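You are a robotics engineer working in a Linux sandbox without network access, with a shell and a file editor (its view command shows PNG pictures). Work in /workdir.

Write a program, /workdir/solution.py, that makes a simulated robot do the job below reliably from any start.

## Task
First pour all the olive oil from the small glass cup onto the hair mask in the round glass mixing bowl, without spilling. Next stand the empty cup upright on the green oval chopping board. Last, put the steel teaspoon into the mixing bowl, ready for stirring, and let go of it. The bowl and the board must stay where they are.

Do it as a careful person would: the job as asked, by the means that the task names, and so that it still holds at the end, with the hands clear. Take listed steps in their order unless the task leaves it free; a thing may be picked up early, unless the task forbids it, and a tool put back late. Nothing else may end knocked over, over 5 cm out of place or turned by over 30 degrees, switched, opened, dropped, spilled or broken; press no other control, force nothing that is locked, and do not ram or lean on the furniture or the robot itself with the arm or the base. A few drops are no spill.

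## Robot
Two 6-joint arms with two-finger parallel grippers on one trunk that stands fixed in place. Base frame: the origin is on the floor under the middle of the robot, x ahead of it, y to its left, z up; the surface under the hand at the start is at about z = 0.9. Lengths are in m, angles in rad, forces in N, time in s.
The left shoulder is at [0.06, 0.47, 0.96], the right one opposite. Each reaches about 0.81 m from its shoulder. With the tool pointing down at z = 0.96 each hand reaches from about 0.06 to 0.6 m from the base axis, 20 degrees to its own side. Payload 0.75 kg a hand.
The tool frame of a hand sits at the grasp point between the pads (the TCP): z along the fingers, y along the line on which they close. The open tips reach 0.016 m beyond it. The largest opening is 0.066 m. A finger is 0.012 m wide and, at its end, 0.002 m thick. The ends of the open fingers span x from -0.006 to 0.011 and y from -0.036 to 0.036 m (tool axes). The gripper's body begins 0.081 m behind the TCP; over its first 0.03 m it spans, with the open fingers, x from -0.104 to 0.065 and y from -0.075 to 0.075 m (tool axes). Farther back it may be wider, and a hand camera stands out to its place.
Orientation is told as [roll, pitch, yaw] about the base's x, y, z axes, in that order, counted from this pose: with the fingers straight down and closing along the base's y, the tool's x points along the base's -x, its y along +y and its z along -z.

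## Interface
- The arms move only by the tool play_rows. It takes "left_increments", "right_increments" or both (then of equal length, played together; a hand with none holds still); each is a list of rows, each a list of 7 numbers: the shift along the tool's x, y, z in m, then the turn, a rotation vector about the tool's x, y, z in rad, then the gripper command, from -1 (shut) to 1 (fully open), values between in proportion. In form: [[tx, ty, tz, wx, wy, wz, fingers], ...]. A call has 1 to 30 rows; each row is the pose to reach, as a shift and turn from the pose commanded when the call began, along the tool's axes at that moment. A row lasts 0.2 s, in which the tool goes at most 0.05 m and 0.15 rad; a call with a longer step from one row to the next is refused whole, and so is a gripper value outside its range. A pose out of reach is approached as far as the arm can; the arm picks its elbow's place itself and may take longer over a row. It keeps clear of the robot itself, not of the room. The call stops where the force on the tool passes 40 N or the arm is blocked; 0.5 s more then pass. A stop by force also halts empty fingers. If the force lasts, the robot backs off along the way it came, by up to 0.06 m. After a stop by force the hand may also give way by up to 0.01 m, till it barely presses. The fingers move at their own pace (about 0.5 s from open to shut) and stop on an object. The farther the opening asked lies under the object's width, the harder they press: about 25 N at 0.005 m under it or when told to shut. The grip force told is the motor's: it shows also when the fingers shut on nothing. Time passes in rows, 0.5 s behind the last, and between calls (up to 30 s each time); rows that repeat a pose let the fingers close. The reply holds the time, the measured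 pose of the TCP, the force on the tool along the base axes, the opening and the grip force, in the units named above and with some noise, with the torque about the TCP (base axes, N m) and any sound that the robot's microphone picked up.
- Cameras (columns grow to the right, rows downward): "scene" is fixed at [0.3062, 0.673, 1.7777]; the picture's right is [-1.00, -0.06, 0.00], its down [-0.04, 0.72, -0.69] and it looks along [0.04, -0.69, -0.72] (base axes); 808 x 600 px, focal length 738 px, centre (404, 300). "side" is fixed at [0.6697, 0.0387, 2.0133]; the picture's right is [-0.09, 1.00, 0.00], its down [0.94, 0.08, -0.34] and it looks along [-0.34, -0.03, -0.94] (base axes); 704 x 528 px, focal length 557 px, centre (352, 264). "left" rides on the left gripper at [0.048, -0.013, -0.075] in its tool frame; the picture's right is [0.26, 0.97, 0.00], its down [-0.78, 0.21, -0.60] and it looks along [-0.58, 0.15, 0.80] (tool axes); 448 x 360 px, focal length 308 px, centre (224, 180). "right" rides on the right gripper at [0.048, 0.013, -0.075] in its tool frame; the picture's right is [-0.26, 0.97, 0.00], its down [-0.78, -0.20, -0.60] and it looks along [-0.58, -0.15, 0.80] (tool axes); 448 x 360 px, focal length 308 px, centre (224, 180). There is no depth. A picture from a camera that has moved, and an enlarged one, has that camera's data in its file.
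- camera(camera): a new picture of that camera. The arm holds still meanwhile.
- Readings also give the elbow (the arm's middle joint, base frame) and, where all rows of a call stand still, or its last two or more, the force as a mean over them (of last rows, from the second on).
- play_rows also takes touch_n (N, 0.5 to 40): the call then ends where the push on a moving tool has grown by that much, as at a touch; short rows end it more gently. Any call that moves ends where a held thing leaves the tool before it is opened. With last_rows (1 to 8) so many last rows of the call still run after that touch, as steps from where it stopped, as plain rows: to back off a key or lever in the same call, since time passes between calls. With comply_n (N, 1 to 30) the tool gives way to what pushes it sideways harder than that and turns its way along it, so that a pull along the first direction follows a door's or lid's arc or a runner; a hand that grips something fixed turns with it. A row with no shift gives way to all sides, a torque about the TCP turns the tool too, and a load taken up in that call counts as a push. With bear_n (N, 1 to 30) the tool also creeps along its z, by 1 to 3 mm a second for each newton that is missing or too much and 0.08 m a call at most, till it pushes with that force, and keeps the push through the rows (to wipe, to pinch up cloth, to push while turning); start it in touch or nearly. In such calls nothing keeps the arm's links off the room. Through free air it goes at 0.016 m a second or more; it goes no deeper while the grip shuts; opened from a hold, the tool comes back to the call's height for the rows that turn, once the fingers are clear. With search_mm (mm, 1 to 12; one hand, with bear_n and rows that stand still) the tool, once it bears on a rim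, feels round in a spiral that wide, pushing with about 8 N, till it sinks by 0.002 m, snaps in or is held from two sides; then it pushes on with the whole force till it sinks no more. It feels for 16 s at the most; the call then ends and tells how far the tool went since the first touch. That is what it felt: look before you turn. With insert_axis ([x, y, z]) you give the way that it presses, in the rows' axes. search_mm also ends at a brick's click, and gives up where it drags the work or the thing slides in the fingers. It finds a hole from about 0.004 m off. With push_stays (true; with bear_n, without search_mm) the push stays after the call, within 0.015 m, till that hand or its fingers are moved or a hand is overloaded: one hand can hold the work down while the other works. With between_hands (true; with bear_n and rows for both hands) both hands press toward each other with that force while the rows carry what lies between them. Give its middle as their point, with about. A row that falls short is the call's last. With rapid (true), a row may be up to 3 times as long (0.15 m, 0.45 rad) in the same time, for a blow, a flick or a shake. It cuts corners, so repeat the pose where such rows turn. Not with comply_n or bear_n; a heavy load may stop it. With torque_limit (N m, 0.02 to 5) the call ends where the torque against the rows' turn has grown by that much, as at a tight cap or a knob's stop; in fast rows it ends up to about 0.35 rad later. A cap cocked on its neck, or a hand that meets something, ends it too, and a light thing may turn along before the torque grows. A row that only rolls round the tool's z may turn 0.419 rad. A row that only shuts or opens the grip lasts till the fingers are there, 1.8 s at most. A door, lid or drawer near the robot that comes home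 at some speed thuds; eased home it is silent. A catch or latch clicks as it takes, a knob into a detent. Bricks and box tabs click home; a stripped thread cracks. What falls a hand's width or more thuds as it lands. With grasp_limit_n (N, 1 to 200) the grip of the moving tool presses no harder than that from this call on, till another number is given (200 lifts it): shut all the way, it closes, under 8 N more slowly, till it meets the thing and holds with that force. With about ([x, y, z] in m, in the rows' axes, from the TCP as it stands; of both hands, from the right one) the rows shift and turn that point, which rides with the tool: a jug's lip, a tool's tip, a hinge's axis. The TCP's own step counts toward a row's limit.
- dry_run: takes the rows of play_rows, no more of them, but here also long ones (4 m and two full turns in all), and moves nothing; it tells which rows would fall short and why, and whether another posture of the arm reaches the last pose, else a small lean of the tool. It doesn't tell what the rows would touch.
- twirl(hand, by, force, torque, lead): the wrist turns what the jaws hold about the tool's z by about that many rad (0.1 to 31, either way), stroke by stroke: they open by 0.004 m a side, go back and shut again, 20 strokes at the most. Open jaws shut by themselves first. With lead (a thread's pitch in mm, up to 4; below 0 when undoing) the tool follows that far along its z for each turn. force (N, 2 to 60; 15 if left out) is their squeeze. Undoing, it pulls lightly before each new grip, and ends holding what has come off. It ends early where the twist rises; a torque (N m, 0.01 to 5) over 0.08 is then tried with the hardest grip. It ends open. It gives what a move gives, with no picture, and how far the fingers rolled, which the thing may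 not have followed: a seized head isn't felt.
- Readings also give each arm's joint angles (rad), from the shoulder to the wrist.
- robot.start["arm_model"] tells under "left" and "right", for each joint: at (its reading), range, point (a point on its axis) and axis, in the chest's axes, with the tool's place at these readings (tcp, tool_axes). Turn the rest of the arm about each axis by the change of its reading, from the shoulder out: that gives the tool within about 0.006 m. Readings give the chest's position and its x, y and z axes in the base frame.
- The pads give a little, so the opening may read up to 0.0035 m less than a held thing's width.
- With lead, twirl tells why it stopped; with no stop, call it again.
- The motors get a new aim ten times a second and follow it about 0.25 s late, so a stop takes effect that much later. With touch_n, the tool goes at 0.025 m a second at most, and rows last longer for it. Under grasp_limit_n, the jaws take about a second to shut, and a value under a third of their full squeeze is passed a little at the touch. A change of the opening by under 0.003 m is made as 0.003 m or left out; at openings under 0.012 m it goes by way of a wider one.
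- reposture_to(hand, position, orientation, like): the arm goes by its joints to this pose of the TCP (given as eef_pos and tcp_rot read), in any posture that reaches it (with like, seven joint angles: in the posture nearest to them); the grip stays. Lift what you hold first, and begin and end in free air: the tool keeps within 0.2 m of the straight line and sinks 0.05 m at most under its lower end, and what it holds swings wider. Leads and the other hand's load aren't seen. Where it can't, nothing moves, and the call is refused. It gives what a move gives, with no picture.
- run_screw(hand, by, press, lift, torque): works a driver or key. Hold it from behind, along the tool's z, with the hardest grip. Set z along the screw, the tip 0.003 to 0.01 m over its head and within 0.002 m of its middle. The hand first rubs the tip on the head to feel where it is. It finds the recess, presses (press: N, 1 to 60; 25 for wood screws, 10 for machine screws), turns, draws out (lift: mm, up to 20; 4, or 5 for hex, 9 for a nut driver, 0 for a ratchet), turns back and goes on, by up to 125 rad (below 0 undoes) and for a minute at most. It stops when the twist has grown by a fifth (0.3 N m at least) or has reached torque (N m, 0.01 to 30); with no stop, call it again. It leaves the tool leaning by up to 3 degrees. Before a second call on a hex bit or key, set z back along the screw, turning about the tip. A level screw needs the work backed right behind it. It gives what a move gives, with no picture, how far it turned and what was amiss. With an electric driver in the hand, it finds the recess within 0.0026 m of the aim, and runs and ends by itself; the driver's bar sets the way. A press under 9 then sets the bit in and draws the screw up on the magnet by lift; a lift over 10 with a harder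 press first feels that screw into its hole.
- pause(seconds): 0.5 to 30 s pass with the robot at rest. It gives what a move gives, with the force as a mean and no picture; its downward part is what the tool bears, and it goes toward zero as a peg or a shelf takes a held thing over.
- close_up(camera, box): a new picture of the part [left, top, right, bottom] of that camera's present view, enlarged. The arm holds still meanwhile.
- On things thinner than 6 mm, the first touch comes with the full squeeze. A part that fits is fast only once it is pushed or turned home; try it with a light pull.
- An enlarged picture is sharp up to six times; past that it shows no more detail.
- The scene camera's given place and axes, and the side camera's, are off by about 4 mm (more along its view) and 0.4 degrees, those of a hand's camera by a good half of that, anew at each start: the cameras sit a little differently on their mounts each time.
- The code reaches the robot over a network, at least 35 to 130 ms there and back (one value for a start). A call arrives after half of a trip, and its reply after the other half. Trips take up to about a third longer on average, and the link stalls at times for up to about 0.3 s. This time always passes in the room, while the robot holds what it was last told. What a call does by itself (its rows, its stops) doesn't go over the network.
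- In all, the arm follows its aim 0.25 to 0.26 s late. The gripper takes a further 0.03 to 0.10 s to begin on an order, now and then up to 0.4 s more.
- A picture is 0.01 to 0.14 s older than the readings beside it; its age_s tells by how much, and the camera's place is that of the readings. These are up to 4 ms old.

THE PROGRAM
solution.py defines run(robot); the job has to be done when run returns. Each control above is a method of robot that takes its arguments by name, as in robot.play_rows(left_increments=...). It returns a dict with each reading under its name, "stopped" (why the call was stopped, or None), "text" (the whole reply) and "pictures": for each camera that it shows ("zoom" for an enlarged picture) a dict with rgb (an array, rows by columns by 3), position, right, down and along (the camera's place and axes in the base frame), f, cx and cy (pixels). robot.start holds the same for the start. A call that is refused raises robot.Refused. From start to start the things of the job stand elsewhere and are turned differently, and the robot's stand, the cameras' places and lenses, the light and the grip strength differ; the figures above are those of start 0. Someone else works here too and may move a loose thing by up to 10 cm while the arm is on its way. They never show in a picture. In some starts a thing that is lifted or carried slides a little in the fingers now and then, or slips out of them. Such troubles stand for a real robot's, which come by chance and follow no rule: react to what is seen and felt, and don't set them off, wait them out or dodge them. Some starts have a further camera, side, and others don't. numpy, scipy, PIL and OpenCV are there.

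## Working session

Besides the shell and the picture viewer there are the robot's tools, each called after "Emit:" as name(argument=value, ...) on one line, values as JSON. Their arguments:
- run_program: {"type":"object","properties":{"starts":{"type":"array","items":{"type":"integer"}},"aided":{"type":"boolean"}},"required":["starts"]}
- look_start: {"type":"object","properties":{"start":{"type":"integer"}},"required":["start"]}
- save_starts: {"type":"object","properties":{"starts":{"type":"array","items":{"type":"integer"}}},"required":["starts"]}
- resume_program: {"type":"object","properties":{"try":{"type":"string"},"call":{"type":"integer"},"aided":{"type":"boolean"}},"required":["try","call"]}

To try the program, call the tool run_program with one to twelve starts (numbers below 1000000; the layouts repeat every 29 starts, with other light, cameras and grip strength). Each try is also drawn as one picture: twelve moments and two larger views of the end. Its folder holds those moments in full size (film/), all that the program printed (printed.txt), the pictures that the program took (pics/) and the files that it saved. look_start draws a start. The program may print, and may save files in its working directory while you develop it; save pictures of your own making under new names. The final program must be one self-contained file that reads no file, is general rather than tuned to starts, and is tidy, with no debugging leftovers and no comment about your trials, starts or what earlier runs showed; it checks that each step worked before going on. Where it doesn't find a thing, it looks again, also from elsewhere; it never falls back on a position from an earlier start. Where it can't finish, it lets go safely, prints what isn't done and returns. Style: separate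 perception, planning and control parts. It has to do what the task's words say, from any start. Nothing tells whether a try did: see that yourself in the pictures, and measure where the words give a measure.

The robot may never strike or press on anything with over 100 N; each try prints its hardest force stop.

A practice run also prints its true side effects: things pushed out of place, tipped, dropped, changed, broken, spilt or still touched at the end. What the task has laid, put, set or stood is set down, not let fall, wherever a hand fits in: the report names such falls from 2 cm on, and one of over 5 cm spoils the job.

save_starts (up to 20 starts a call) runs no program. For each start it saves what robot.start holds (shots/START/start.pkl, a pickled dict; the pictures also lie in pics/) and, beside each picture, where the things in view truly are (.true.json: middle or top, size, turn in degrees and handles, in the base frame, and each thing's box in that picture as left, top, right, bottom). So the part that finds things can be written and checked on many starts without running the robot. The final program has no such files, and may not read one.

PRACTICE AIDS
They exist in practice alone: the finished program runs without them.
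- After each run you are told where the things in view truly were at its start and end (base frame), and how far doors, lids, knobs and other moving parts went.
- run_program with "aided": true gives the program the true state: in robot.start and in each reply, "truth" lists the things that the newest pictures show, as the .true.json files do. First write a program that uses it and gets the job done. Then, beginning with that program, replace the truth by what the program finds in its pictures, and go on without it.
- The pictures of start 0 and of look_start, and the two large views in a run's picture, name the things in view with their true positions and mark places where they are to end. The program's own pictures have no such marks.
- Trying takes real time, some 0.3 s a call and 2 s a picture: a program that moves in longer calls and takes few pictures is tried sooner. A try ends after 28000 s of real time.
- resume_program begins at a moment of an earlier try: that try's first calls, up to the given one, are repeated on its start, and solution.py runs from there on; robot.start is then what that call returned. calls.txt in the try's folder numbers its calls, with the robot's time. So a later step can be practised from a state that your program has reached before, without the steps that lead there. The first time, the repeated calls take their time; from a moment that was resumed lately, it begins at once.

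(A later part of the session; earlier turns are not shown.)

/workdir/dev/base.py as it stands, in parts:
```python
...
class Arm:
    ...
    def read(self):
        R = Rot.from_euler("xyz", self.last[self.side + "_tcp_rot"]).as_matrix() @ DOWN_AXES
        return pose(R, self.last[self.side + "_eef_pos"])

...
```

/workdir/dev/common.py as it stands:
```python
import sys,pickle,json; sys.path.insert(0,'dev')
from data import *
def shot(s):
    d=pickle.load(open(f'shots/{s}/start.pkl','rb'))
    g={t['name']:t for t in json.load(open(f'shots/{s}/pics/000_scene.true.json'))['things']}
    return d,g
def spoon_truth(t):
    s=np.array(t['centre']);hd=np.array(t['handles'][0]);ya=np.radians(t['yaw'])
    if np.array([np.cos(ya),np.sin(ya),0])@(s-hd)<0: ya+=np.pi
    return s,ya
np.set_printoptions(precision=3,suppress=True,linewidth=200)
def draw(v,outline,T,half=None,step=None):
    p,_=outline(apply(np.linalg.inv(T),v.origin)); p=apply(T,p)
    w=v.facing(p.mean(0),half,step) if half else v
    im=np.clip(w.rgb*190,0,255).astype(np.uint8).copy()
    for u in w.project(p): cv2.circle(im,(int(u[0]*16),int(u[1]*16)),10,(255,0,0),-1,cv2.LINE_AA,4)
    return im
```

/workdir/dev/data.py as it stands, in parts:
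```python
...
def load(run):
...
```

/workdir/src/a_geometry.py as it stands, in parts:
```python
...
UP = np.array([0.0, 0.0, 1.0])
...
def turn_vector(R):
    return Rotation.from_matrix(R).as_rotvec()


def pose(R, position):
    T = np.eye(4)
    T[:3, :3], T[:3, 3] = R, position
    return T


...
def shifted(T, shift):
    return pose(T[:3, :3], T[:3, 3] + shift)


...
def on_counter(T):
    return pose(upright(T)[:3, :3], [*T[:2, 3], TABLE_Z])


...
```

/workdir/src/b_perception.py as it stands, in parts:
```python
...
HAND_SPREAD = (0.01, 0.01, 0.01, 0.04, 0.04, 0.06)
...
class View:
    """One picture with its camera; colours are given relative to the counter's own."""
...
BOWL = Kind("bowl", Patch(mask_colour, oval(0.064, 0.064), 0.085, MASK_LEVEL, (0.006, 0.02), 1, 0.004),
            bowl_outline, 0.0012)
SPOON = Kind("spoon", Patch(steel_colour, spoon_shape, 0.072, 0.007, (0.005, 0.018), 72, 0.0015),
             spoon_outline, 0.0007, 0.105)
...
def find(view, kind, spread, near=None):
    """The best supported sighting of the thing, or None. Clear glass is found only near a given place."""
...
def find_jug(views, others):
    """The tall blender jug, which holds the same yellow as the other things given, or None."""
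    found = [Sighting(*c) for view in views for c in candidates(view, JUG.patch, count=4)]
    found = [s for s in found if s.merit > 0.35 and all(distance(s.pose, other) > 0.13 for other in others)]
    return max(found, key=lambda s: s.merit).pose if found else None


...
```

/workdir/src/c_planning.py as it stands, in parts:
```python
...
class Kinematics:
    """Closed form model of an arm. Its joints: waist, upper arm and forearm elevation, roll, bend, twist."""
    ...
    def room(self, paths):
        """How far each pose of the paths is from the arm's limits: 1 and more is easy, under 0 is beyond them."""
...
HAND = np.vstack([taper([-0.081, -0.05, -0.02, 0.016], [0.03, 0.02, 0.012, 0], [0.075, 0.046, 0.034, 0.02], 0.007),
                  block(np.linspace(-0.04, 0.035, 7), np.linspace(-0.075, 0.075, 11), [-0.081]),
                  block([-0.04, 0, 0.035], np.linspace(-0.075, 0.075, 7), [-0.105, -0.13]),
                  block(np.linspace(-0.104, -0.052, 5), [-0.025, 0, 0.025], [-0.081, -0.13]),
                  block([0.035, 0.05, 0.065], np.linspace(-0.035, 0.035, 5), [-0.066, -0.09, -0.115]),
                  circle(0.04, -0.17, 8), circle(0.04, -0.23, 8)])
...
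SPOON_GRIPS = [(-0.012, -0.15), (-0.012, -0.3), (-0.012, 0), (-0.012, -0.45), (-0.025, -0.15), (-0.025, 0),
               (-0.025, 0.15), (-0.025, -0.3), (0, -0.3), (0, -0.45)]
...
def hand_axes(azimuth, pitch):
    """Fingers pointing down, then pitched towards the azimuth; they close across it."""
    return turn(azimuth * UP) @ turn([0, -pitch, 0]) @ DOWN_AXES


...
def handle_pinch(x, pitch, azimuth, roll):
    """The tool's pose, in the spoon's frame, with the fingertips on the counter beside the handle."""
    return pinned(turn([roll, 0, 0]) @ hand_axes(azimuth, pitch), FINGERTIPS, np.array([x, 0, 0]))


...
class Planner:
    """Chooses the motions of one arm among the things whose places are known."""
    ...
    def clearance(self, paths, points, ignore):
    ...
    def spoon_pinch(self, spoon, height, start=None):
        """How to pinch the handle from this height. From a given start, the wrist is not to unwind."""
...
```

Emit:
run_program(starts=[220,221,222,223,224,225,226,227,228,229], aided=false)

```text
start 220: the program ran to its end; ended at 177 s after 108 calls; force stops 0; side effects: none; picture: runs/038_start220/film.png
truly, at the start (base frame, m): small glass cup middle [0.498, 0.165, 0.925], turned -93.0 degrees; glass mixing bowl middle [0.399, -0.012, 0.936], turned -121.0 degrees; green chopping board top [0.485, 0.34, 0.905], turned 0.0 degrees; teaspoon middle [0.348, -0.223, 0.907], turned -169.0 degrees; oval chopping board middle [0.47, 0.338, 0.902], turned 0.0 degrees; probe thermometer middle [0.525, -0.54, 0.907], turned -90.0 degrees; piece of avocado middle [0.571, 0.616, 0.917], turned -150.0 degrees; outer ring knob middle [0.591, -0.642, 0.958], turned to 0.0 degrees (shut 0.0, open 150.0); inner ring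 knob middle [0.621, -0.344, 0.958], turned to 0.0 degrees (shut 0.0, open 150.0); piece of avocado middle [0.565, 0.663, 0.915], turned -70.0 degrees; piece of avocado middle [0.622, 0.605, 0.917], turned 60.0 degrees; side plate middle [0.6, 0.64, 0.91], turned -90.0 degrees; piece of avocado middle [0.605, 0.645, 0.917], turned -15.0 degrees; piece of avocado middle [0.614, 0.683, 0.919], turned 140.0 degrees
truly, at the end (base frame, m): small glass cup middle [0.471, 0.33, 0.93], turned -81.0 degrees; glass mixing bowl middle [0.399, -0.012, 0.936], turned -121.0 degrees; green chopping board top [0.485, 0.34, 0.905], turned 0.0 degrees; teaspoon middle [0.429, 0.02, 0.949], turned -134.0 degrees; probe thermometer middle [0.525, -0.54, 0.907], turned -90.0 degrees; oval chopping board middle [0.47, 0.338, 0.902], turned 0.0 degrees; outer ring knob middle [0.591, -0.642, 0.958], turned to 0.0 degrees (shut 0.0, open 150.0); inner ring knob middle [0.621, -0.344, 0.958], turned to 0.0 degrees (shut 0.0, open 150.0); side plate middle [0.6, 0.64, 0.91], turned -90.0 degrees
truly, parts that move: outer ring knob turns from 0 (shut) to 150 (open) degrees: 0 at the start, 0 to 0 on the way, 0 at the end; inner ring knob turns from 0 (shut) to 150 (open) degrees: 0 at the start, 0 to 0 on the way, 0 at the end; blender speed dial turns from 0 (shut) to 100 (open) degrees: 0 at the start, 0 to 0 on the way, 0 at the end; blender drive coupling turns from 0 (shut) to 360 (open) degrees: -0 at the start, -0 to -0 on the way, -0 at the end
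Done: the oil is poured, the cup stands on the board, the teaspoon is in the bowl.

start 221: the program ran to its end; ended at 191 s after 117 calls; force stops 0; side effects: none; picture: runs/038_start221/film.png
truly, at the start (base frame, m): small glass cup middle [0.415, 0.063, 0.925], turned 4.0 degrees; glass mixing bowl middle [0.355, -0.125, 0.936], turned 154.0 degrees; green chopping board top [0.485, 0.24, 0.905], turned 0.0 degrees; teaspoon middle [0.406, -0.35, 0.907], turned 126.0 degrees; probe thermometer middle [0.525, -0.64, 0.907], turned -90.0 degrees; piece of avocado middle [0.571, 0.516, 0.917], turned -150.0 degrees; piece of avocado middle [0.565, 0.563, 0.915], turned -70.0 degrees; inner ring knob middle [0.621, -0.444, 0.958], turned to 0.0 degrees (shut 0.0, open 150.0); oval chopping board middle [0.47, 0.238, 0.902], turned 0.0 degrees; piece of avocado middle [0.605, 0.545, 0.917], turned -15.0 degrees; side plate middle [0.6, 0.54, 0.91], turned -90.0 degrees; piece of avocado middle [0.622, 0.505, 0.917], turned 60.0 degrees; piece of avocado middle [0.614, 0.583, 0.919], turned 140.0 degrees; piece of avocado middle [0.646, 0.535, 0.917], turned -80.0 degrees; slice of banana middle [0.554, 0.734, 0.915], turned 63.0 degrees; outer ring knob middle [0.591, -0.742, 0.958], turned to 0.0 degrees (shut 0.0, open 150.0)
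truly, at the end (base frame, m): small glass cup middle [0.472, 0.236, 0.93], turned 24.0 degrees; glass mixing bowl middle [0.355, -0.125, 0.936], turned 154.0 degrees; green chopping board top [0.485, 0.24, 0.905], turned 0.0 degrees; teaspoon middle [0.374, -0.089, 0.947], turned -133.0 degrees; probe thermometer middle [0.525, -0.64, 0.907], turned -90.0 degrees; piece of avocado middle [0.571, 0.516, 0.917], turned -150.0 degrees; piece of avocado middle [0.565, 0.563, 0.915], turned -70.0 degrees; inner ring knob middle [0.621, -0.444, 0.958], turned to 0.0 degrees (shut 0.0, open 150.0); oval chopping board middle [0.47, 0.238, 0.902], turned 0.0 degrees; piece of avocado middle [0.605, 0.545, 0.917], turned -15.0 degrees; side plate middle [0.6, 0.54, 0.91], turned -90.0 degrees; piece of avocado middle [0.622, 0.505, 0.917], turned 60.0 degrees; piece of avocado middle [0.614, 0.583, 0.919], turned 140.0 degrees; piece of avocado middle [0.646, 0.535, 0.917], turned -80.0 degrees; slice of banana middle [0.554, 0.734, 0.915], turned 63.0 degrees; outer ring knob middle [0.591, -0.742, 0.958], turned to 0.0 degrees (shut 0.0, open 150.0)
truly, parts that move: inner ring knob turns from 0 (shut) to 150 (open) degrees: 0 at the start, 0 to 0 on the way, 0 at the end; outer ring knob turns from 0 (shut) to 150 (open) degrees: 0 at the start, 0 to 0 on the way, 0 at the end; blender speed dial turns from 0 (shut) to 100 (open) degrees: 0 at the start, 0 to 0 on the way, 0 at the end; blender drive coupling turns from 0 (shut) to 360 (open) degrees: -0 at the start, -0 to -0 on the way, -0 at the end
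Done: the oil is poured, the cup stands on the board, the teaspoon is in the bowl.

start 222: the program ran to its end; ended at 211 s after 128 calls; force stops 0; side effects: none; picture: runs/038_start222/film.png
truly, at the start (base frame, m): small glass cup middle [0.39, 0.144, 0.925], turned -144.0 degrees; glass mixing bowl middle [0.37, -0.067, 0.936], turned 127.0 degrees; green chopping board top [0.485, 0.34, 0.905], turned 0.0 degrees; teaspoon middle [0.409, -0.296, 0.907], turned -74.0 degrees; oval chopping board middle [0.47, 0.338, 0.902], turned 0.0 degrees; probe thermometer middle [0.525, -0.54, 0.907], turned -90.0 degrees; outer ring knob middle [0.591, -0.642, 0.958], turned to 0.0 degrees (shut 0.0, open 150.0); piece of avocado middle [0.571, 0.616, 0.917], turned -150.0 degrees; inner ring knob middle [0.621, -0.344, 0.958], turned to 0.0 degrees (shut 0.0, open 150.0); piece of avocado middle [0.565, 0.663, 0.915], turned -70.0 degrees; piece of avocado middle [0.622, 0.605, 0.917], turned 60.0 degrees; side plate middle [0.6, 0.64, 0.91], turned -90.0 degrees; piece of avocado middle [0.605, 0.645, 0.917], turned -15.0 degrees
truly, at the end (base frame, m): small glass cup middle [0.469, 0.326, 0.93], turned -100.0 degrees; glass mixing bowl middle [0.37, -0.067, 0.936], turned 127.0 degrees; green chopping board top [0.485, 0.34, 0.905], turned 0.0 degrees; teaspoon middle [0.392, -0.037, 0.947], turned -127.0 degrees; probe thermometer middle [0.525, -0.54, 0.907], turned -90.0 degrees; oval chopping board middle [0.47, 0.338, 0.902], turned 0.0 degrees; outer ring knob middle [0.591, -0.642, 0.958], turned to 0.0 degrees (shut 0.0, open 150.0); inner ring knob middle [0.621, -0.344, 0.958], turned to 0.0 degrees (shut 0.0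, open 150.0); piece of avocado middle [0.571, 0.616, 0.917], turned -150.0 degrees; piece of avocado middle [0.565, 0.663, 0.915], turned -70.0 degrees; piece of avocado middle [0.622, 0.605, 0.917], turned 60.0 degrees; side plate middle [0.6, 0.64, 0.91], turned -90.0 degrees; piece of avocado middle [0.605, 0.645, 0.917], turned -15.0 degrees
truly, parts that move: outer ring knob turns from 0 (shut) to 150 (open) degrees: 0 at the start, 0 to 0 on the way, 0 at the end; inner ring knob turns from 0 (shut) to 150 (open) degrees: 0 at the start, 0 to 0 on the way, 0 at the end; blender speed dial turns from 0 (shut) to 100 (open) degrees: 0 at the start, 0 to 0 on the way, 0 at the end; blender drive coupling turns from 0 (shut) to 360 (open) degrees: -0 at the start, -0 to -0 on the way, -0 at the end
Done: the oil is poured, the cup stands on the board, the teaspoon is in the bowl.

start 223: the program ran to its end; ended at 185 s after 122 calls; force stops 0; side effects: none; picture: runs/038_start223/film.png
truly, at the start (base frame, m): small glass cup middle [0.384, 0.153, 0.925], turned -31.0 degrees; glass mixing bowl middle [0.47, 0.0, 0.936], turned -90.0 degrees; green chopping board top [0.485, 0.34, 0.905], turned 0.0 degrees; teaspoon middle [0.393, -0.259, 0.907], turned -31.0 degrees; oval chopping board middle [0.47, 0.338, 0.902], turned 0.0 degrees; probe thermometer middle [0.525, -0.54, 0.907], turned -90.0 degrees; piece of avocado middle [0.571, 0.616, 0.917], turned -150.0 degrees; outer ring knob middle [0.591, -0.642, 0.958], turned to 0.0 degrees (shut 0.0, open 150.0); inner ring knob middle [0.621, -0.344, 0.958], turned to 0.0 degrees (shut 0.0, open 150.0); piece of avocado middle [0.565, 0.663, 0.915], turned -70.0 degrees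; piece of avocado middle [0.622, 0.605, 0.917], turned 60.0 degrees; side plate middle [0.6, 0.64, 0.91], turned -90.0 degrees; piece of avocado middle [0.605, 0.645, 0.917], turned -15.0 degrees
truly, at the end (base frame, m): small glass cup middle [0.473, 0.329, 0.93], turned 3.0 degrees; glass mixing bowl middle [0.47, 0.0, 0.936], turned -90.0 degrees; green chopping board top [0.485, 0.34, 0.905], turned 0.0 degrees; teaspoon middle [0.5, 0.023, 0.947], turned -135.0 degrees; probe thermometer middle [0.525, -0.54, 0.907], turned -90.0 degrees; oval chopping board middle [0.47, 0.338, 0.902], turned 0.0 degrees; outer ring knob middle [0.591, -0.642, 0.958], turned to 0.0 degrees (shut 0.0, open 150.0); inner ring knob middle [0.621, -0.344, 0.958], turned to 0.0 degrees (shut 0.0, open 150.0); side plate middle [0.6, 0.64, 0.91], turned -90.0 degrees
truly, parts that move: outer ring knob turns from 0 (shut) to 150 (open) degrees: 0 at the start, 0 to 0 on the way, 0 at the end; inner ring knob turns from 0 (shut) to 150 (open) degrees: 0 at the start, 0 to 0 on the way, 0 at the end; blender speed dial turns from 0 (shut) to 100 (open) degrees: 0 at the start, 0 to 0 on the way, 0 at the end
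Done: the oil is poured, the cup stands on the board, the teaspoon is in the bowl.

start 224: the program ran to its end; ended at 176 s after 104 calls; force stops 0; side effects: none; picture: runs/038_start224/film.png
truly, at the start (base frame, m): small glass cup middle [0.424, 0.165, 0.925], turned 100.0 degrees; glass mixing bowl middle [0.399, 0.01, 0.936], turned -173.0 degrees; green chopping board top [0.485, 0.34, 0.905], turned 0.0 degrees; teaspoon middle [0.36, -0.163, 0.907], turned 142.0 degrees; oval chopping board middle [0.47, 0.338, 0.902], turned 0.0 degrees; probe thermometer middle [0.525, -0.54, 0.907], turned -90.0 degrees; piece of avocado middle [0.571, 0.616, 0.917], turned -150.0 degrees; outer ring knob middle [0.591, -0.642, 0.958], turned to 0.0 degrees (shut 0.0, open 150.0); inner ring knob middle [0.621, -0.344, 0.958], turned to 0.0 degrees (shut 0.0, open 150.0); piece of avocado middle [0.565, 0.663, 0.915], turned -70.0 degrees; piece of avocado middle [0.622, 0.605, 0.917], turned 60.0 degrees; side plate middle [0.6, 0.64, 0.91], turned -90.0 degrees; piece of avocado middle [0.605, 0.645, 0.917], turned -15.0 degrees
truly, at the end (base frame, m): small glass cup middle [0.464, 0.34, 0.93], turned 99.0 degrees; glass mixing bowl middle [0.399, 0.01, 0.936], turned -173.0 degrees; green chopping board top [0.485, 0.34, 0.905], turned 0.0 degrees; teaspoon middle [0.415, 0.054, 0.949], turned -125.0 degrees; probe thermometer middle [0.525, -0.54, 0.907], turned -90.0 degrees; oval chopping board middle [0.47, 0.338, 0.902], turned 0.0 degrees; outer ring knob middle [0.591, -0.642, 0.958], turned to 0.0 degrees (shut 0.0, open 150.0); inner ring knob middle [0.621, -0.344, 0.958], turned to 0.0 degrees (shut 0.0, open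 150.0); side plate middle [0.6, 0.64, 0.91], turned -90.0 degrees
truly, parts that move: outer ring knob turns from 0 (shut) to 150 (open) degrees: 0 at the start, 0 to 0 on the way, 0 at the end; inner ring knob turns from 0 (shut) to 150 (open) degrees: 0 at the start, 0 to 0 on the way, 0 at the end; blender speed dial turns from 0 (shut) to 100 (open) degrees: 0 at the start, 0 to 0 on the way, 0 at the end; blender drive coupling turns from 0 (shut) to 360 (open) degrees: -0 at the start, -0 to -0 on the way, -0 at the end
Done: the oil is poured, the cup stands on the board, the teaspoon is in the bowl.

start 225: the program ran to its end; ended at 181 s after 109 calls; force stops 0; side effects: none; picture: runs/038_start225/film.png
truly, at the start (base frame, m): small glass cup middle [0.44, 0.142, 0.925], turned 0.0 degrees; glass mixing bowl middle [0.454, -0.005, 0.936], turned -84.0 degrees; green chopping board top [0.485, 0.34, 0.905], turned 0.0 degrees; teaspoon middle [0.431, -0.189, 0.907], turned -97.0 degrees; oval chopping board middle [0.47, 0.338, 0.902], turned 0.0 degrees; probe thermometer middle [0.525, -0.54, 0.907], turned -90.0 degrees; outer ring knob middle [0.591, -0.642, 0.958], turned to 0.0 degrees (shut 0.0, open 150.0); piece of avocado middle [0.571, 0.616, 0.917], turned -150.0 degrees; inner ring knob middle [0.621, -0.344, 0.958], turned to 0.0 degrees (shut 0.0, open 150.0); piece of avocado middle [0.565, 0.663, 0.915], turned -70.0 degrees; piece of avocado middle [0.622, 0.605, 0.917], turned 60.0 degrees; side plate middle [0.6, 0.64, 0.91], turned -90.0 degrees; piece of avocado middle [0.605, 0.645, 0.917], turned -15.0 degrees
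truly, at the end (base frame, m): small glass cup middle [0.478, 0.338, 0.93], turned 27.0 degrees; glass mixing bowl middle [0.454, -0.005, 0.936], turned -84.0 degrees; green chopping board top [0.485, 0.34, 0.905], turned 0.0 degrees; teaspoon middle [0.473, 0.037, 0.949], turned -127.0 degrees; probe thermometer middle [0.525, -0.54, 0.907], turned -90.0 degrees; oval chopping board middle [0.47, 0.338, 0.902], turned 0.0 degrees; outer ring knob middle [0.591, -0.642, 0.958], turned to 0.0 degrees (shut 0.0, open 150.0); piece of avocado middle [0.571, 0.616, 0.917], turned -150.0 degrees; inner ring knob middle [0.621, -0.344, 0.958], turned to 0.0 degrees (shut 0.0, open 150.0); piece of avocado middle [0.622, 0.605, 0.917], turned 60.0 degrees; side plate middle [0.6, 0.64, 0.91], turned -90.0 degrees
truly, parts that move: outer ring knob turns from 0 (shut) to 150 (open) degrees: 0 at the start, 0 to 0 on the way, 0 at the end; inner ring knob turns from 0 (shut) to 150 (open) degrees: 0 at the start, 0 to 0 on the way, 0 at the end; blender speed dial turns from 0 (shut) to 100 (open) degrees: 0 at the start, 0 to 0 on the way, 0 at the end; blender drive coupling turns from 0 (shut) to 360 (open) degrees: -0 at the start, -0 to -0 on the way, -0 at the end
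Done: the oil is poured, the cup stands on the board, the teaspoon is in the bowl.

start 226: the program ran to its end; ended at 205 s after 142 calls; force stops 0; side effects: none; picture: runs/038_start226/film.png
truly, at the start (base frame, m): small glass cup middle [0.511, 0.069, 0.925], turned 2.0 degrees; glass mixing bowl middle [0.344, 0.006, 0.936], turned -11.0 degrees; green chopping board top [0.485, 0.29, 0.905], turned 0.0 degrees; teaspoon middle [0.45, -0.312, 0.907], turned 94.0 degrees; probe thermometer middle [0.525, -0.59, 0.907], turned -90.0 degrees; oval chopping board middle [0.47, 0.288, 0.902], turned 0.0 degrees; piece of avocado middle [0.571, 0.566, 0.917], turned -150.0 degrees; inner ring knob middle [0.621, -0.394, 0.958], turned to 0.0 degrees (shut 0.0, open 150.0); piece of avocado middle [0.565, 0.613, 0.915], turned -70.0 degrees; side plate middle [0.6, 0.59, 0.91], turned -90.0 degrees; piece of avocado middle [0.605, 0.595, 0.917], turned -15.0 degrees; piece of avocado middle [0.622, 0.555, 0.917], turned 60.0 degrees; outer ring knob middle [0.591, -0.692, 0.958], turned to 0.0 degrees (shut 0.0, open 150.0); piece of avocado middle [0.614, 0.633, 0.919], turned 140.0 degrees; piece of avocado middle [0.646, 0.585, 0.917], turned -80.0 degrees
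truly, at the end (base frame, m): small glass cup middle [0.475, 0.287, 0.93], turned -3.0 degrees; glass mixing bowl middle [0.344, 0.006, 0.936], turned -11.0 degrees; green chopping board top [0.485, 0.29, 0.905], turned 0.0 degrees; teaspoon middle [0.364, 0.037, 0.947], turned -124.0 degrees; probe thermometer middle [0.525, -0.59, 0.907], turned -90.0 degrees; oval chopping board middle [0.47, 0.288, 0.902], turned 0.0 degrees; piece of avocado middle [0.571, 0.566, 0.917], turned -150.0 degrees; inner ring knob middle [0.621, -0.394, 0.958], turned to 0.0 degrees (shut 0.0, open 150.0); piece of avocado middle [0.565, 0.613, 0.915], turned -70.0 degrees; side plate middle [0.6, 0.59, 0.91], turned -90.0 degrees; piece of avocado middle [0.605, 0.595, 0.917], turned -15.0 degrees; piece of avocado middle [0.622, 0.555, 0.917], turned 60.0 degrees; outer ring knob middle [0.591, -0.692, 0.958], turned to 0.0 degrees (shut 0.0, open 150.0); piece of avocado middle [0.614, 0.633, 0.919], turned 140.0 degrees; piece of avocado middle [0.646, 0.585, 0.917], turned -80.0 degrees
truly, parts that move: inner ring knob turns from 0 (shut) to 150 (open) degrees: 0 at the start, 0 to 0 on the way, 0 at the end; outer ring knob turns from 0 (shut) to 150 (open) degrees: 0 at the start, 0 to 0 on the way, 0 at the end; blender speed dial turns from 0 (shut) to 100 (open) degrees: 0 at the start, 0 to 0 on the way, 0 at the end
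Done: the oil is poured, the cup stands on the board, the teaspoon is in the bowl.

start 227: the program ran to its end; ended at 221 s after 155 calls; force stops 0; side effects: none; picture: runs/038_start227/film.png
truly, at the start (base frame, m): small glass cup middle [0.391, 0.166, 0.925], turned -49.0 degrees; glass mixing bowl middle [0.412, -0.02, 0.936], turned -24.0 degrees; green chopping board top [0.485, 0.39, 0.905], turned 0.0 degrees; teaspoon middle [0.401, -0.235, 0.907], turned 171.0 degrees; oval chopping board middle [0.47, 0.388, 0.902], turned 0.0 degrees; probe thermometer middle [0.525, -0.49, 0.907], turned -90.0 degrees; outer ring knob middle [0.591, -0.592, 0.958], turned to 0.0 degrees (shut 0.0, open 150.0); piece of avocado middle [0.571, 0.666, 0.917], turned -150.0 degrees; inner ring knob middle [0.621, -0.294, 0.958], turned to 0.0 degrees (shut 0.0, open 150.0); piece of avocado middle [0.565, 0.713, 0.915], turned -70.0 degrees; piece of avocado middle [0.622, 0.655, 0.917], turned 60.0 degrees; side plate middle [0.6, 0.69, 0.91], turned -90.0 degrees; piece of avocado middle [0.605, 0.695, 0.917], turned -15.0 degrees
truly, at the end (base frame, m): small glass cup middle [0.466, 0.384, 0.93], turned -38.0 degrees; glass mixing bowl middle [0.412, -0.02, 0.936], turned -24.0 degrees; green chopping board top [0.485, 0.39, 0.905], turned 0.0 degrees; teaspoon middle [0.431, 0.015, 0.947], turned -122.0 degrees; oval chopping board middle [0.47, 0.388, 0.902], turned 0.0 degrees; probe thermometer middle [0.525, -0.49, 0.907], turned -90.0 degrees; outer ring knob middle [0.591, -0.592, 0.958], turned to 0.0 degrees (shut 0.0, open 150.0); inner ring knob middle [0.621, -0.294, 0.958], turned to 0.0 degrees (shut 0.0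, open 150.0); piece of avocado middle [0.622, 0.655, 0.917], turned 60.0 degrees; side plate middle [0.6, 0.69, 0.91], turned -90.0 degrees
truly, parts that move: outer ring knob turns from 0 (shut) to 150 (open) degrees: 0 at the start, 0 to 0 on the way, 0 at the end; inner ring knob turns from 0 (shut) to 150 (open) degrees: 0 at the start, 0 to 0 on the way, 0 at the end
Done: the oil is poured, the cup stands on the board, the teaspoon is in the bowl.

start 228: the program ran to its end; ended at 383 s after 227 calls; force stops 0; side effects: none; picture: runs/038_start228/film.png
truly, at the start (base frame, m): small glass cup middle [0.515, 0.108, 0.925], turned 5.0 degrees; glass mixing bowl middle [0.45, -0.068, 0.936], turned 168.0 degrees; green chopping board top [0.535, 0.29, 0.905], turned 0.0 degrees; teaspoon middle [0.56, -0.285, 0.907], turned -91.0 degrees; probe thermometer middle [0.575, -0.59, 0.907], turned -90.0 degrees; oval chopping board middle [0.52, 0.288, 0.902], turned 0.0 degrees; piece of avocado middle [0.621, 0.566, 0.917], turned -150.0 degrees; piece of avocado middle [0.615, 0.613, 0.915], turned -70.0 degrees; inner ring knob middle [0.671, -0.394, 0.958], turned to 0.0 degrees (shut 0.0, open 150.0); side plate middle [0.65, 0.59, 0.91], turned -90.0 degrees; piece of avocado middle [0.655, 0.595, 0.917], turned -15.0 degrees; piece of avocado middle [0.672, 0.555, 0.917], turned 60.0 degrees
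truly, at the end (base frame, m): small glass cup middle [0.518, 0.29, 0.93], turned 16.0 degrees; glass mixing bowl middle [0.45, -0.068, 0.936], turned 168.0 degrees; green chopping board top [0.535, 0.29, 0.905], turned 0.0 degrees; teaspoon middle [0.471, -0.044, 0.945], turned -137.0 degrees; probe thermometer middle [0.575, -0.59, 0.907], turned -90.0 degrees; oval chopping board middle [0.52, 0.288, 0.902], turned 0.0 degrees; piece of avocado middle [0.621, 0.566, 0.917], turned -150.0 degrees; piece of avocado middle [0.615, 0.613, 0.915], turned -70.0 degrees; inner ring knob middle [0.671, -0.394, 0.958], turned to 0.0 degrees (shut 0.0, open 150.0); side plate middle [0.65, 0.59, 0.91], turned -90.0 degrees; piece of avocado middle [0.655, 0.595, 0.917], turned -15.0 degrees
truly, parts that move: inner ring knob turns from 0 (shut) to 150 (open) degrees: 0 at the start, 0 to 0 on the way, 0 at the end; blender speed dial turns from 0 (shut) to 100 (open) degrees: 0 at the start, 0 to 0 on the way, 0 at the end; blender drive coupling turns from 0 (shut) to 360 (open) degrees: -0 at the start, -0 to -0 on the way, -0 at the end; outer ring knob turns from 0 (shut) to 150 (open) degrees: 0 at the start, 0 to 0 on the way, 0 at the end
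Done: the oil is poured, the cup stands on the board, the teaspoon is in the bowl.

start 229: the program ran to its end; ended at 206 s after 129 calls; force stops 0; side effects: none; picture: runs/038_start229/film.png
truly, at the start (base frame, m): small glass cup middle [0.514, 0.112, 0.925], turned -9.0 degrees; glass mixing bowl middle [0.47, -0.05, 0.936], turned -90.0 degrees; green chopping board top [0.485, 0.29, 0.905], turned 0.0 degrees; teaspoon middle [0.296, -0.179, 0.907], turned 153.0 degrees; probe thermometer middle [0.525, -0.59, 0.907], turned -90.0 degrees; oval chopping board middle [0.47, 0.288, 0.902], turned 0.0 degrees; piece of avocado middle [0.571, 0.566, 0.917], turned -150.0 degrees; piece of avocado middle [0.565, 0.613, 0.915], turned -70.0 degrees; inner ring knob middle [0.621, -0.394, 0.958], turned to 0.0 degrees (shut 0.0, open 150.0); side plate middle [0.6, 0.59, 0.91], turned -90.0 degrees; piece of avocado middle [0.605, 0.595, 0.917], turned -15.0 degrees; piece of avocado middle [0.622, 0.555, 0.917], turned 60.0 degrees; outer ring knob middle [0.591, -0.692, 0.958], turned to 0.0 degrees (shut 0.0, open 150.0); piece of avocado middle [0.614, 0.633, 0.919], turned 140.0 degrees; piece of avocado middle [0.646, 0.585, 0.917], turned -80.0 degrees
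truly, at the end (base frame, m): small glass cup middle [0.478, 0.286, 0.93], turned -4.0 degrees; glass mixing bowl middle [0.47, -0.05, 0.936], turned -90.0 degrees; green chopping board top [0.485, 0.29, 0.905], turned 0.0 degrees; teaspoon middle [0.486, -0.03, 0.943], turned -135.0 degrees; probe thermometer middle [0.525, -0.59, 0.907], turned -90.0 degrees; oval chopping board middle [0.47, 0.288, 0.902], turned 0.0 degrees; piece of avocado middle [0.571, 0.566, 0.917], turned -150.0 degrees; inner ring knob middle [0.621, -0.394, 0.958], turned to 0.0 degrees (shut 0.0, open 150.0); piece of avocado middle [0.565, 0.613, 0.915], turned -70.0 degrees; side plate middle [0.6, 0.59, 0.91], turned -90.0 degrees; piece of avocado middle [0.605, 0.595, 0.917], turned -15.0 degrees; piece of avocado middle [0.622, 0.555, 0.917], turned 60.0 degrees; outer ring knob middle [0.591, -0.692, 0.958], turned to 0.0 degrees (shut 0.0, open 150.0); piece of avocado middle [0.614, 0.633, 0.919], turned 140.0 degrees; piece of avocado middle [0.646, 0.585, 0.917], turned -80.0 degrees
truly, parts that move: inner ring knob turns from 0 (shut) to 150 (open) degrees: 0 at the start, 0 to 0 on the way, 0 at the end; outer ring knob turns from 0 (shut) to 150 (open) degrees: 0 at the start, 0 to 0 on the way, 0 at the end; blender speed dial turns from 0 (shut) to 100 (open) degrees: 0 at the start, 0 to 0 on the way, 0 at the end; blender drive coupling turns from 0 (shut) to 360 (open) degrees: -0 at the start, -0 to -0 on the way, -0 at the end; right cupboard door turns from 0 (shut) to 108 (open) degrees: 0 at the start, 0 to 0 on the way, 0 at the end
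Done: the oil is poured, the cup stands on the board, the teaspoon is in the bowl.
```

```bash
cd /workdir; cmp solution.py runs/038_start229/solution.py && echo same; python3 - <<'E'
import glob,os
from PIL import Image, ImageDraw
S=Image.new('RGB',(1400,840))
for k,s in enumerate(range(220,230)):
    im=Image.open(sorted(glob.glob(f'runs/038_start{s}/film/*.png'))[-1]).convert('RGB')
    im=im.crop((250,150,600,400)).resize((350,280),Image.LANCZOS); ImageDraw.Draw(im).text((3,3),str(s),fill='red'); S.paste(im,(k%4*350,k//4*280))
S.save('dev/a.png')
for s in range(220,230):
    print(s,{c:len(glob.glob(f'runs/038_start{s}/pics/*_{c}.png'))-1 for c in('left','right')})
rows=[]
for s in (222,226,227,228,229):
    fs=sorted(glob.glob(f'runs/038_start{s}/pics/*_right.png'))[1:]
    rows+=[(s,f) for f in fs]+[None]*(-len(fs)%12)
S=Image.new('RGB',(12*120,96*(len(rows)//12)))
for i,r in enumerate(rows):
    if r:
        im=Image.open(r[1]).convert('RGB').resize((120,96),Image.LANCZOS); ImageDraw.Draw(im).text((2,2),f'{r[0]}:{os.path.basename(r[1])[:3]}',fill='red'); S.paste(im,(i%12*120,i//12*96))
S.save('dev/b.png')
E
```

```text
same
220 {'left': 9, 'right': 9}
221 {'left': 9, 'right': 9}
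222 {'left': 9, 'right': 14}
223 {'left': 9, 'right': 11}
224 {'left': 9, 'right': 9}
225 {'left': 9, 'right': 9}
226 {'left': 9, 'right': 11}
227 {'left': 9, 'right': 15}
228 {'left': 9, 'right': 38}
229 {'left': 9, 'right': 14}
```

View /workdir/dev/a.png

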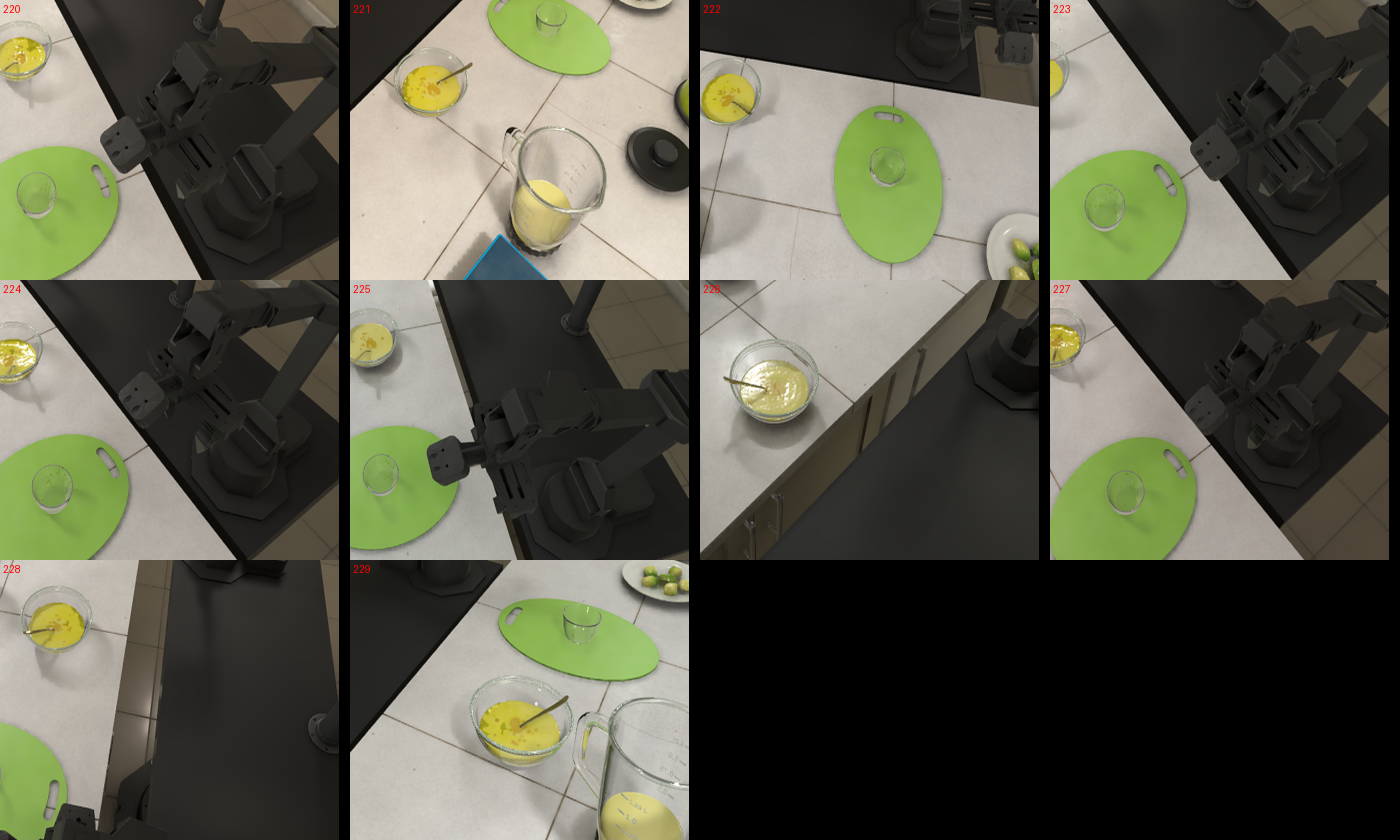

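View /workdir/dev/b.png

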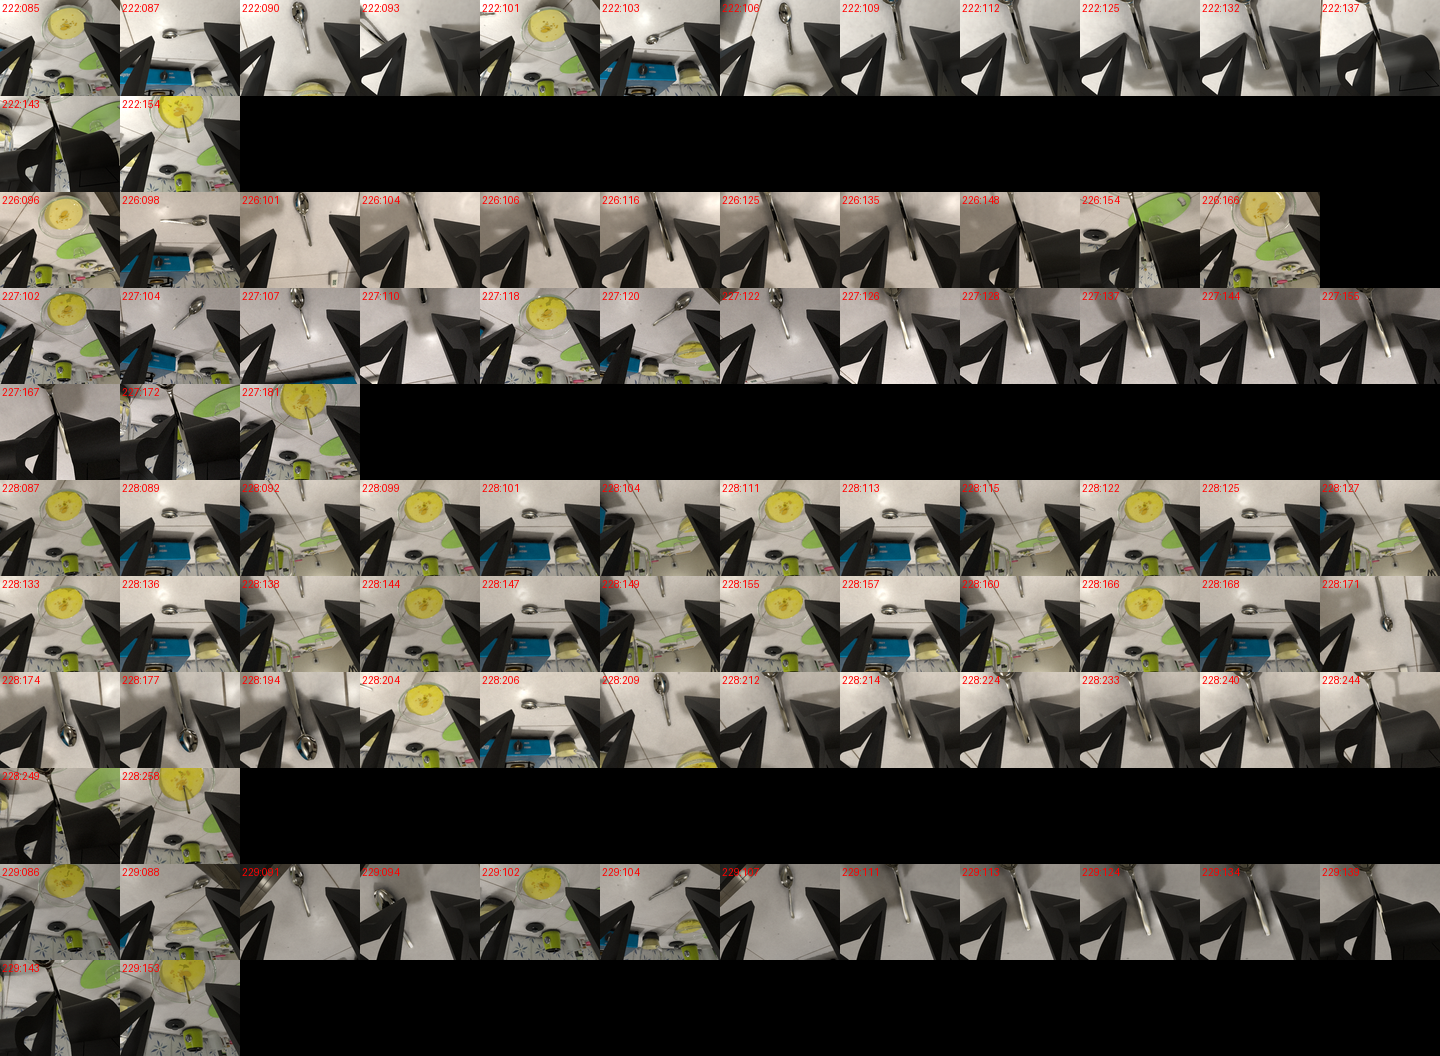

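```bash
cd /workdir; cat > dev/t_228.py <<'E'
import json, glob, numpy as np
from PIL import Image
for f in 'a_geometry b_perception c_planning'.split(): exec(open(f'src/{f}.py').read())
exec(open('dev/common.py').read())
np.set_printoptions(precision=3,suppress=True,linewidth=160)
P='/workdir/runs/038_start228/pics/'
def pic(n):
    j=json.load(open(P+n+'.json')); j['rgb']=np.array(Image.open(P+n+'.png').convert('RGB')); return j
d,g=shot(0); K=Kinematics(d['arm_model']['right'],np.array(d['chest position']))
at=lambda x,y:pose(np.eye(3),[x,y,.9])
views=[View(pic(f.split('/')[-1][:-4])) for f in sorted(glob.glob(P+'00[12]_s*.png'))]
jug=find_jug(views,[at(.45,-.068),at(.515,.108)]); print('jug',jug[:3,3])
for b,s in (('087','089'),('111','113'),('166','168')):
    bowl=find(View(pic(b+'_right')),BOWL,HAND_SPREAD,at(.45,-.068)).pose
    spoon=on_counter(find(View(pic(s+'_right')),SPOON,HAND_SPREAD,at(.56,-.285)).pose)
    R=Planner(K,dict(bowl=bowl,jug=jug)); p=R.spoon_pinch(spoon,.07)
    gaps=lambda T:(round(1000*float(R.clearance(T,HAND,('counter','jug')))),round(1000*float(R.clearance(T,HAND,('counter','bowl')))),round(float(K.room(np.array([shifted(T,.07*UP),T])).min()),2))
    print(s,bowl[:3,3],spoon[:3,3],p.x,p.square,turn_vector(p.pose[:3,:3]@hand_axes(np.pi,0).T),'bowl,jug,room',gaps(spoon@p.pose))
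    print('   square',[(x,pt,gaps(spoon@handle_pinch(x,pt,np.pi,0))) for x,pt in SPOON_GRIPS[:7:2]])
E
python3 dev/t_228.py
```

```text
jug [ 0.733 -0.181  0.9  ]
089 [ 0.454 -0.063  0.902] [ 0.568 -0.285  0.9  ] -0.012 False [0.  0.5 0. ] bowl,jug,room (121, 24, 1.26)
   square [(-0.012, -0.15, (41, -13, 0.08)), (-0.012, 0, (57, -6, 0.35)), (-0.025, -0.15, (32, -15, -0.05)), (-0.025, 0.15, (67, -5, 0.53))]
113 [ 0.455 -0.063  0.902] [ 0.567 -0.285  0.9  ] -0.012 False [0.  0.5 0. ] bowl,jug,room (120, 25, 1.27)
   square [(-0.012, -0.15, (40, -11, 0.13)), (-0.012, 0, (56, -4, 0.39)), (-0.025, -0.15, (30, -13, -0.0)), (-0.025, 0.15, (66, -4, 0.56))]
168 [ 0.454 -0.064  0.902] [ 0.562 -0.284  0.9  ] -0.012 False [-0.392  0.    -3.117] bowl,jug,room (99, 15, 1.0)
   square [(-0.012, -0.15, (39, -9, 0.18)), (-0.012, 0, (55, -1, 0.48)), (-0.025, -0.15, (30, -12, 0.04)), (-0.025, 0.15, (64, 0, 0.68))]
```

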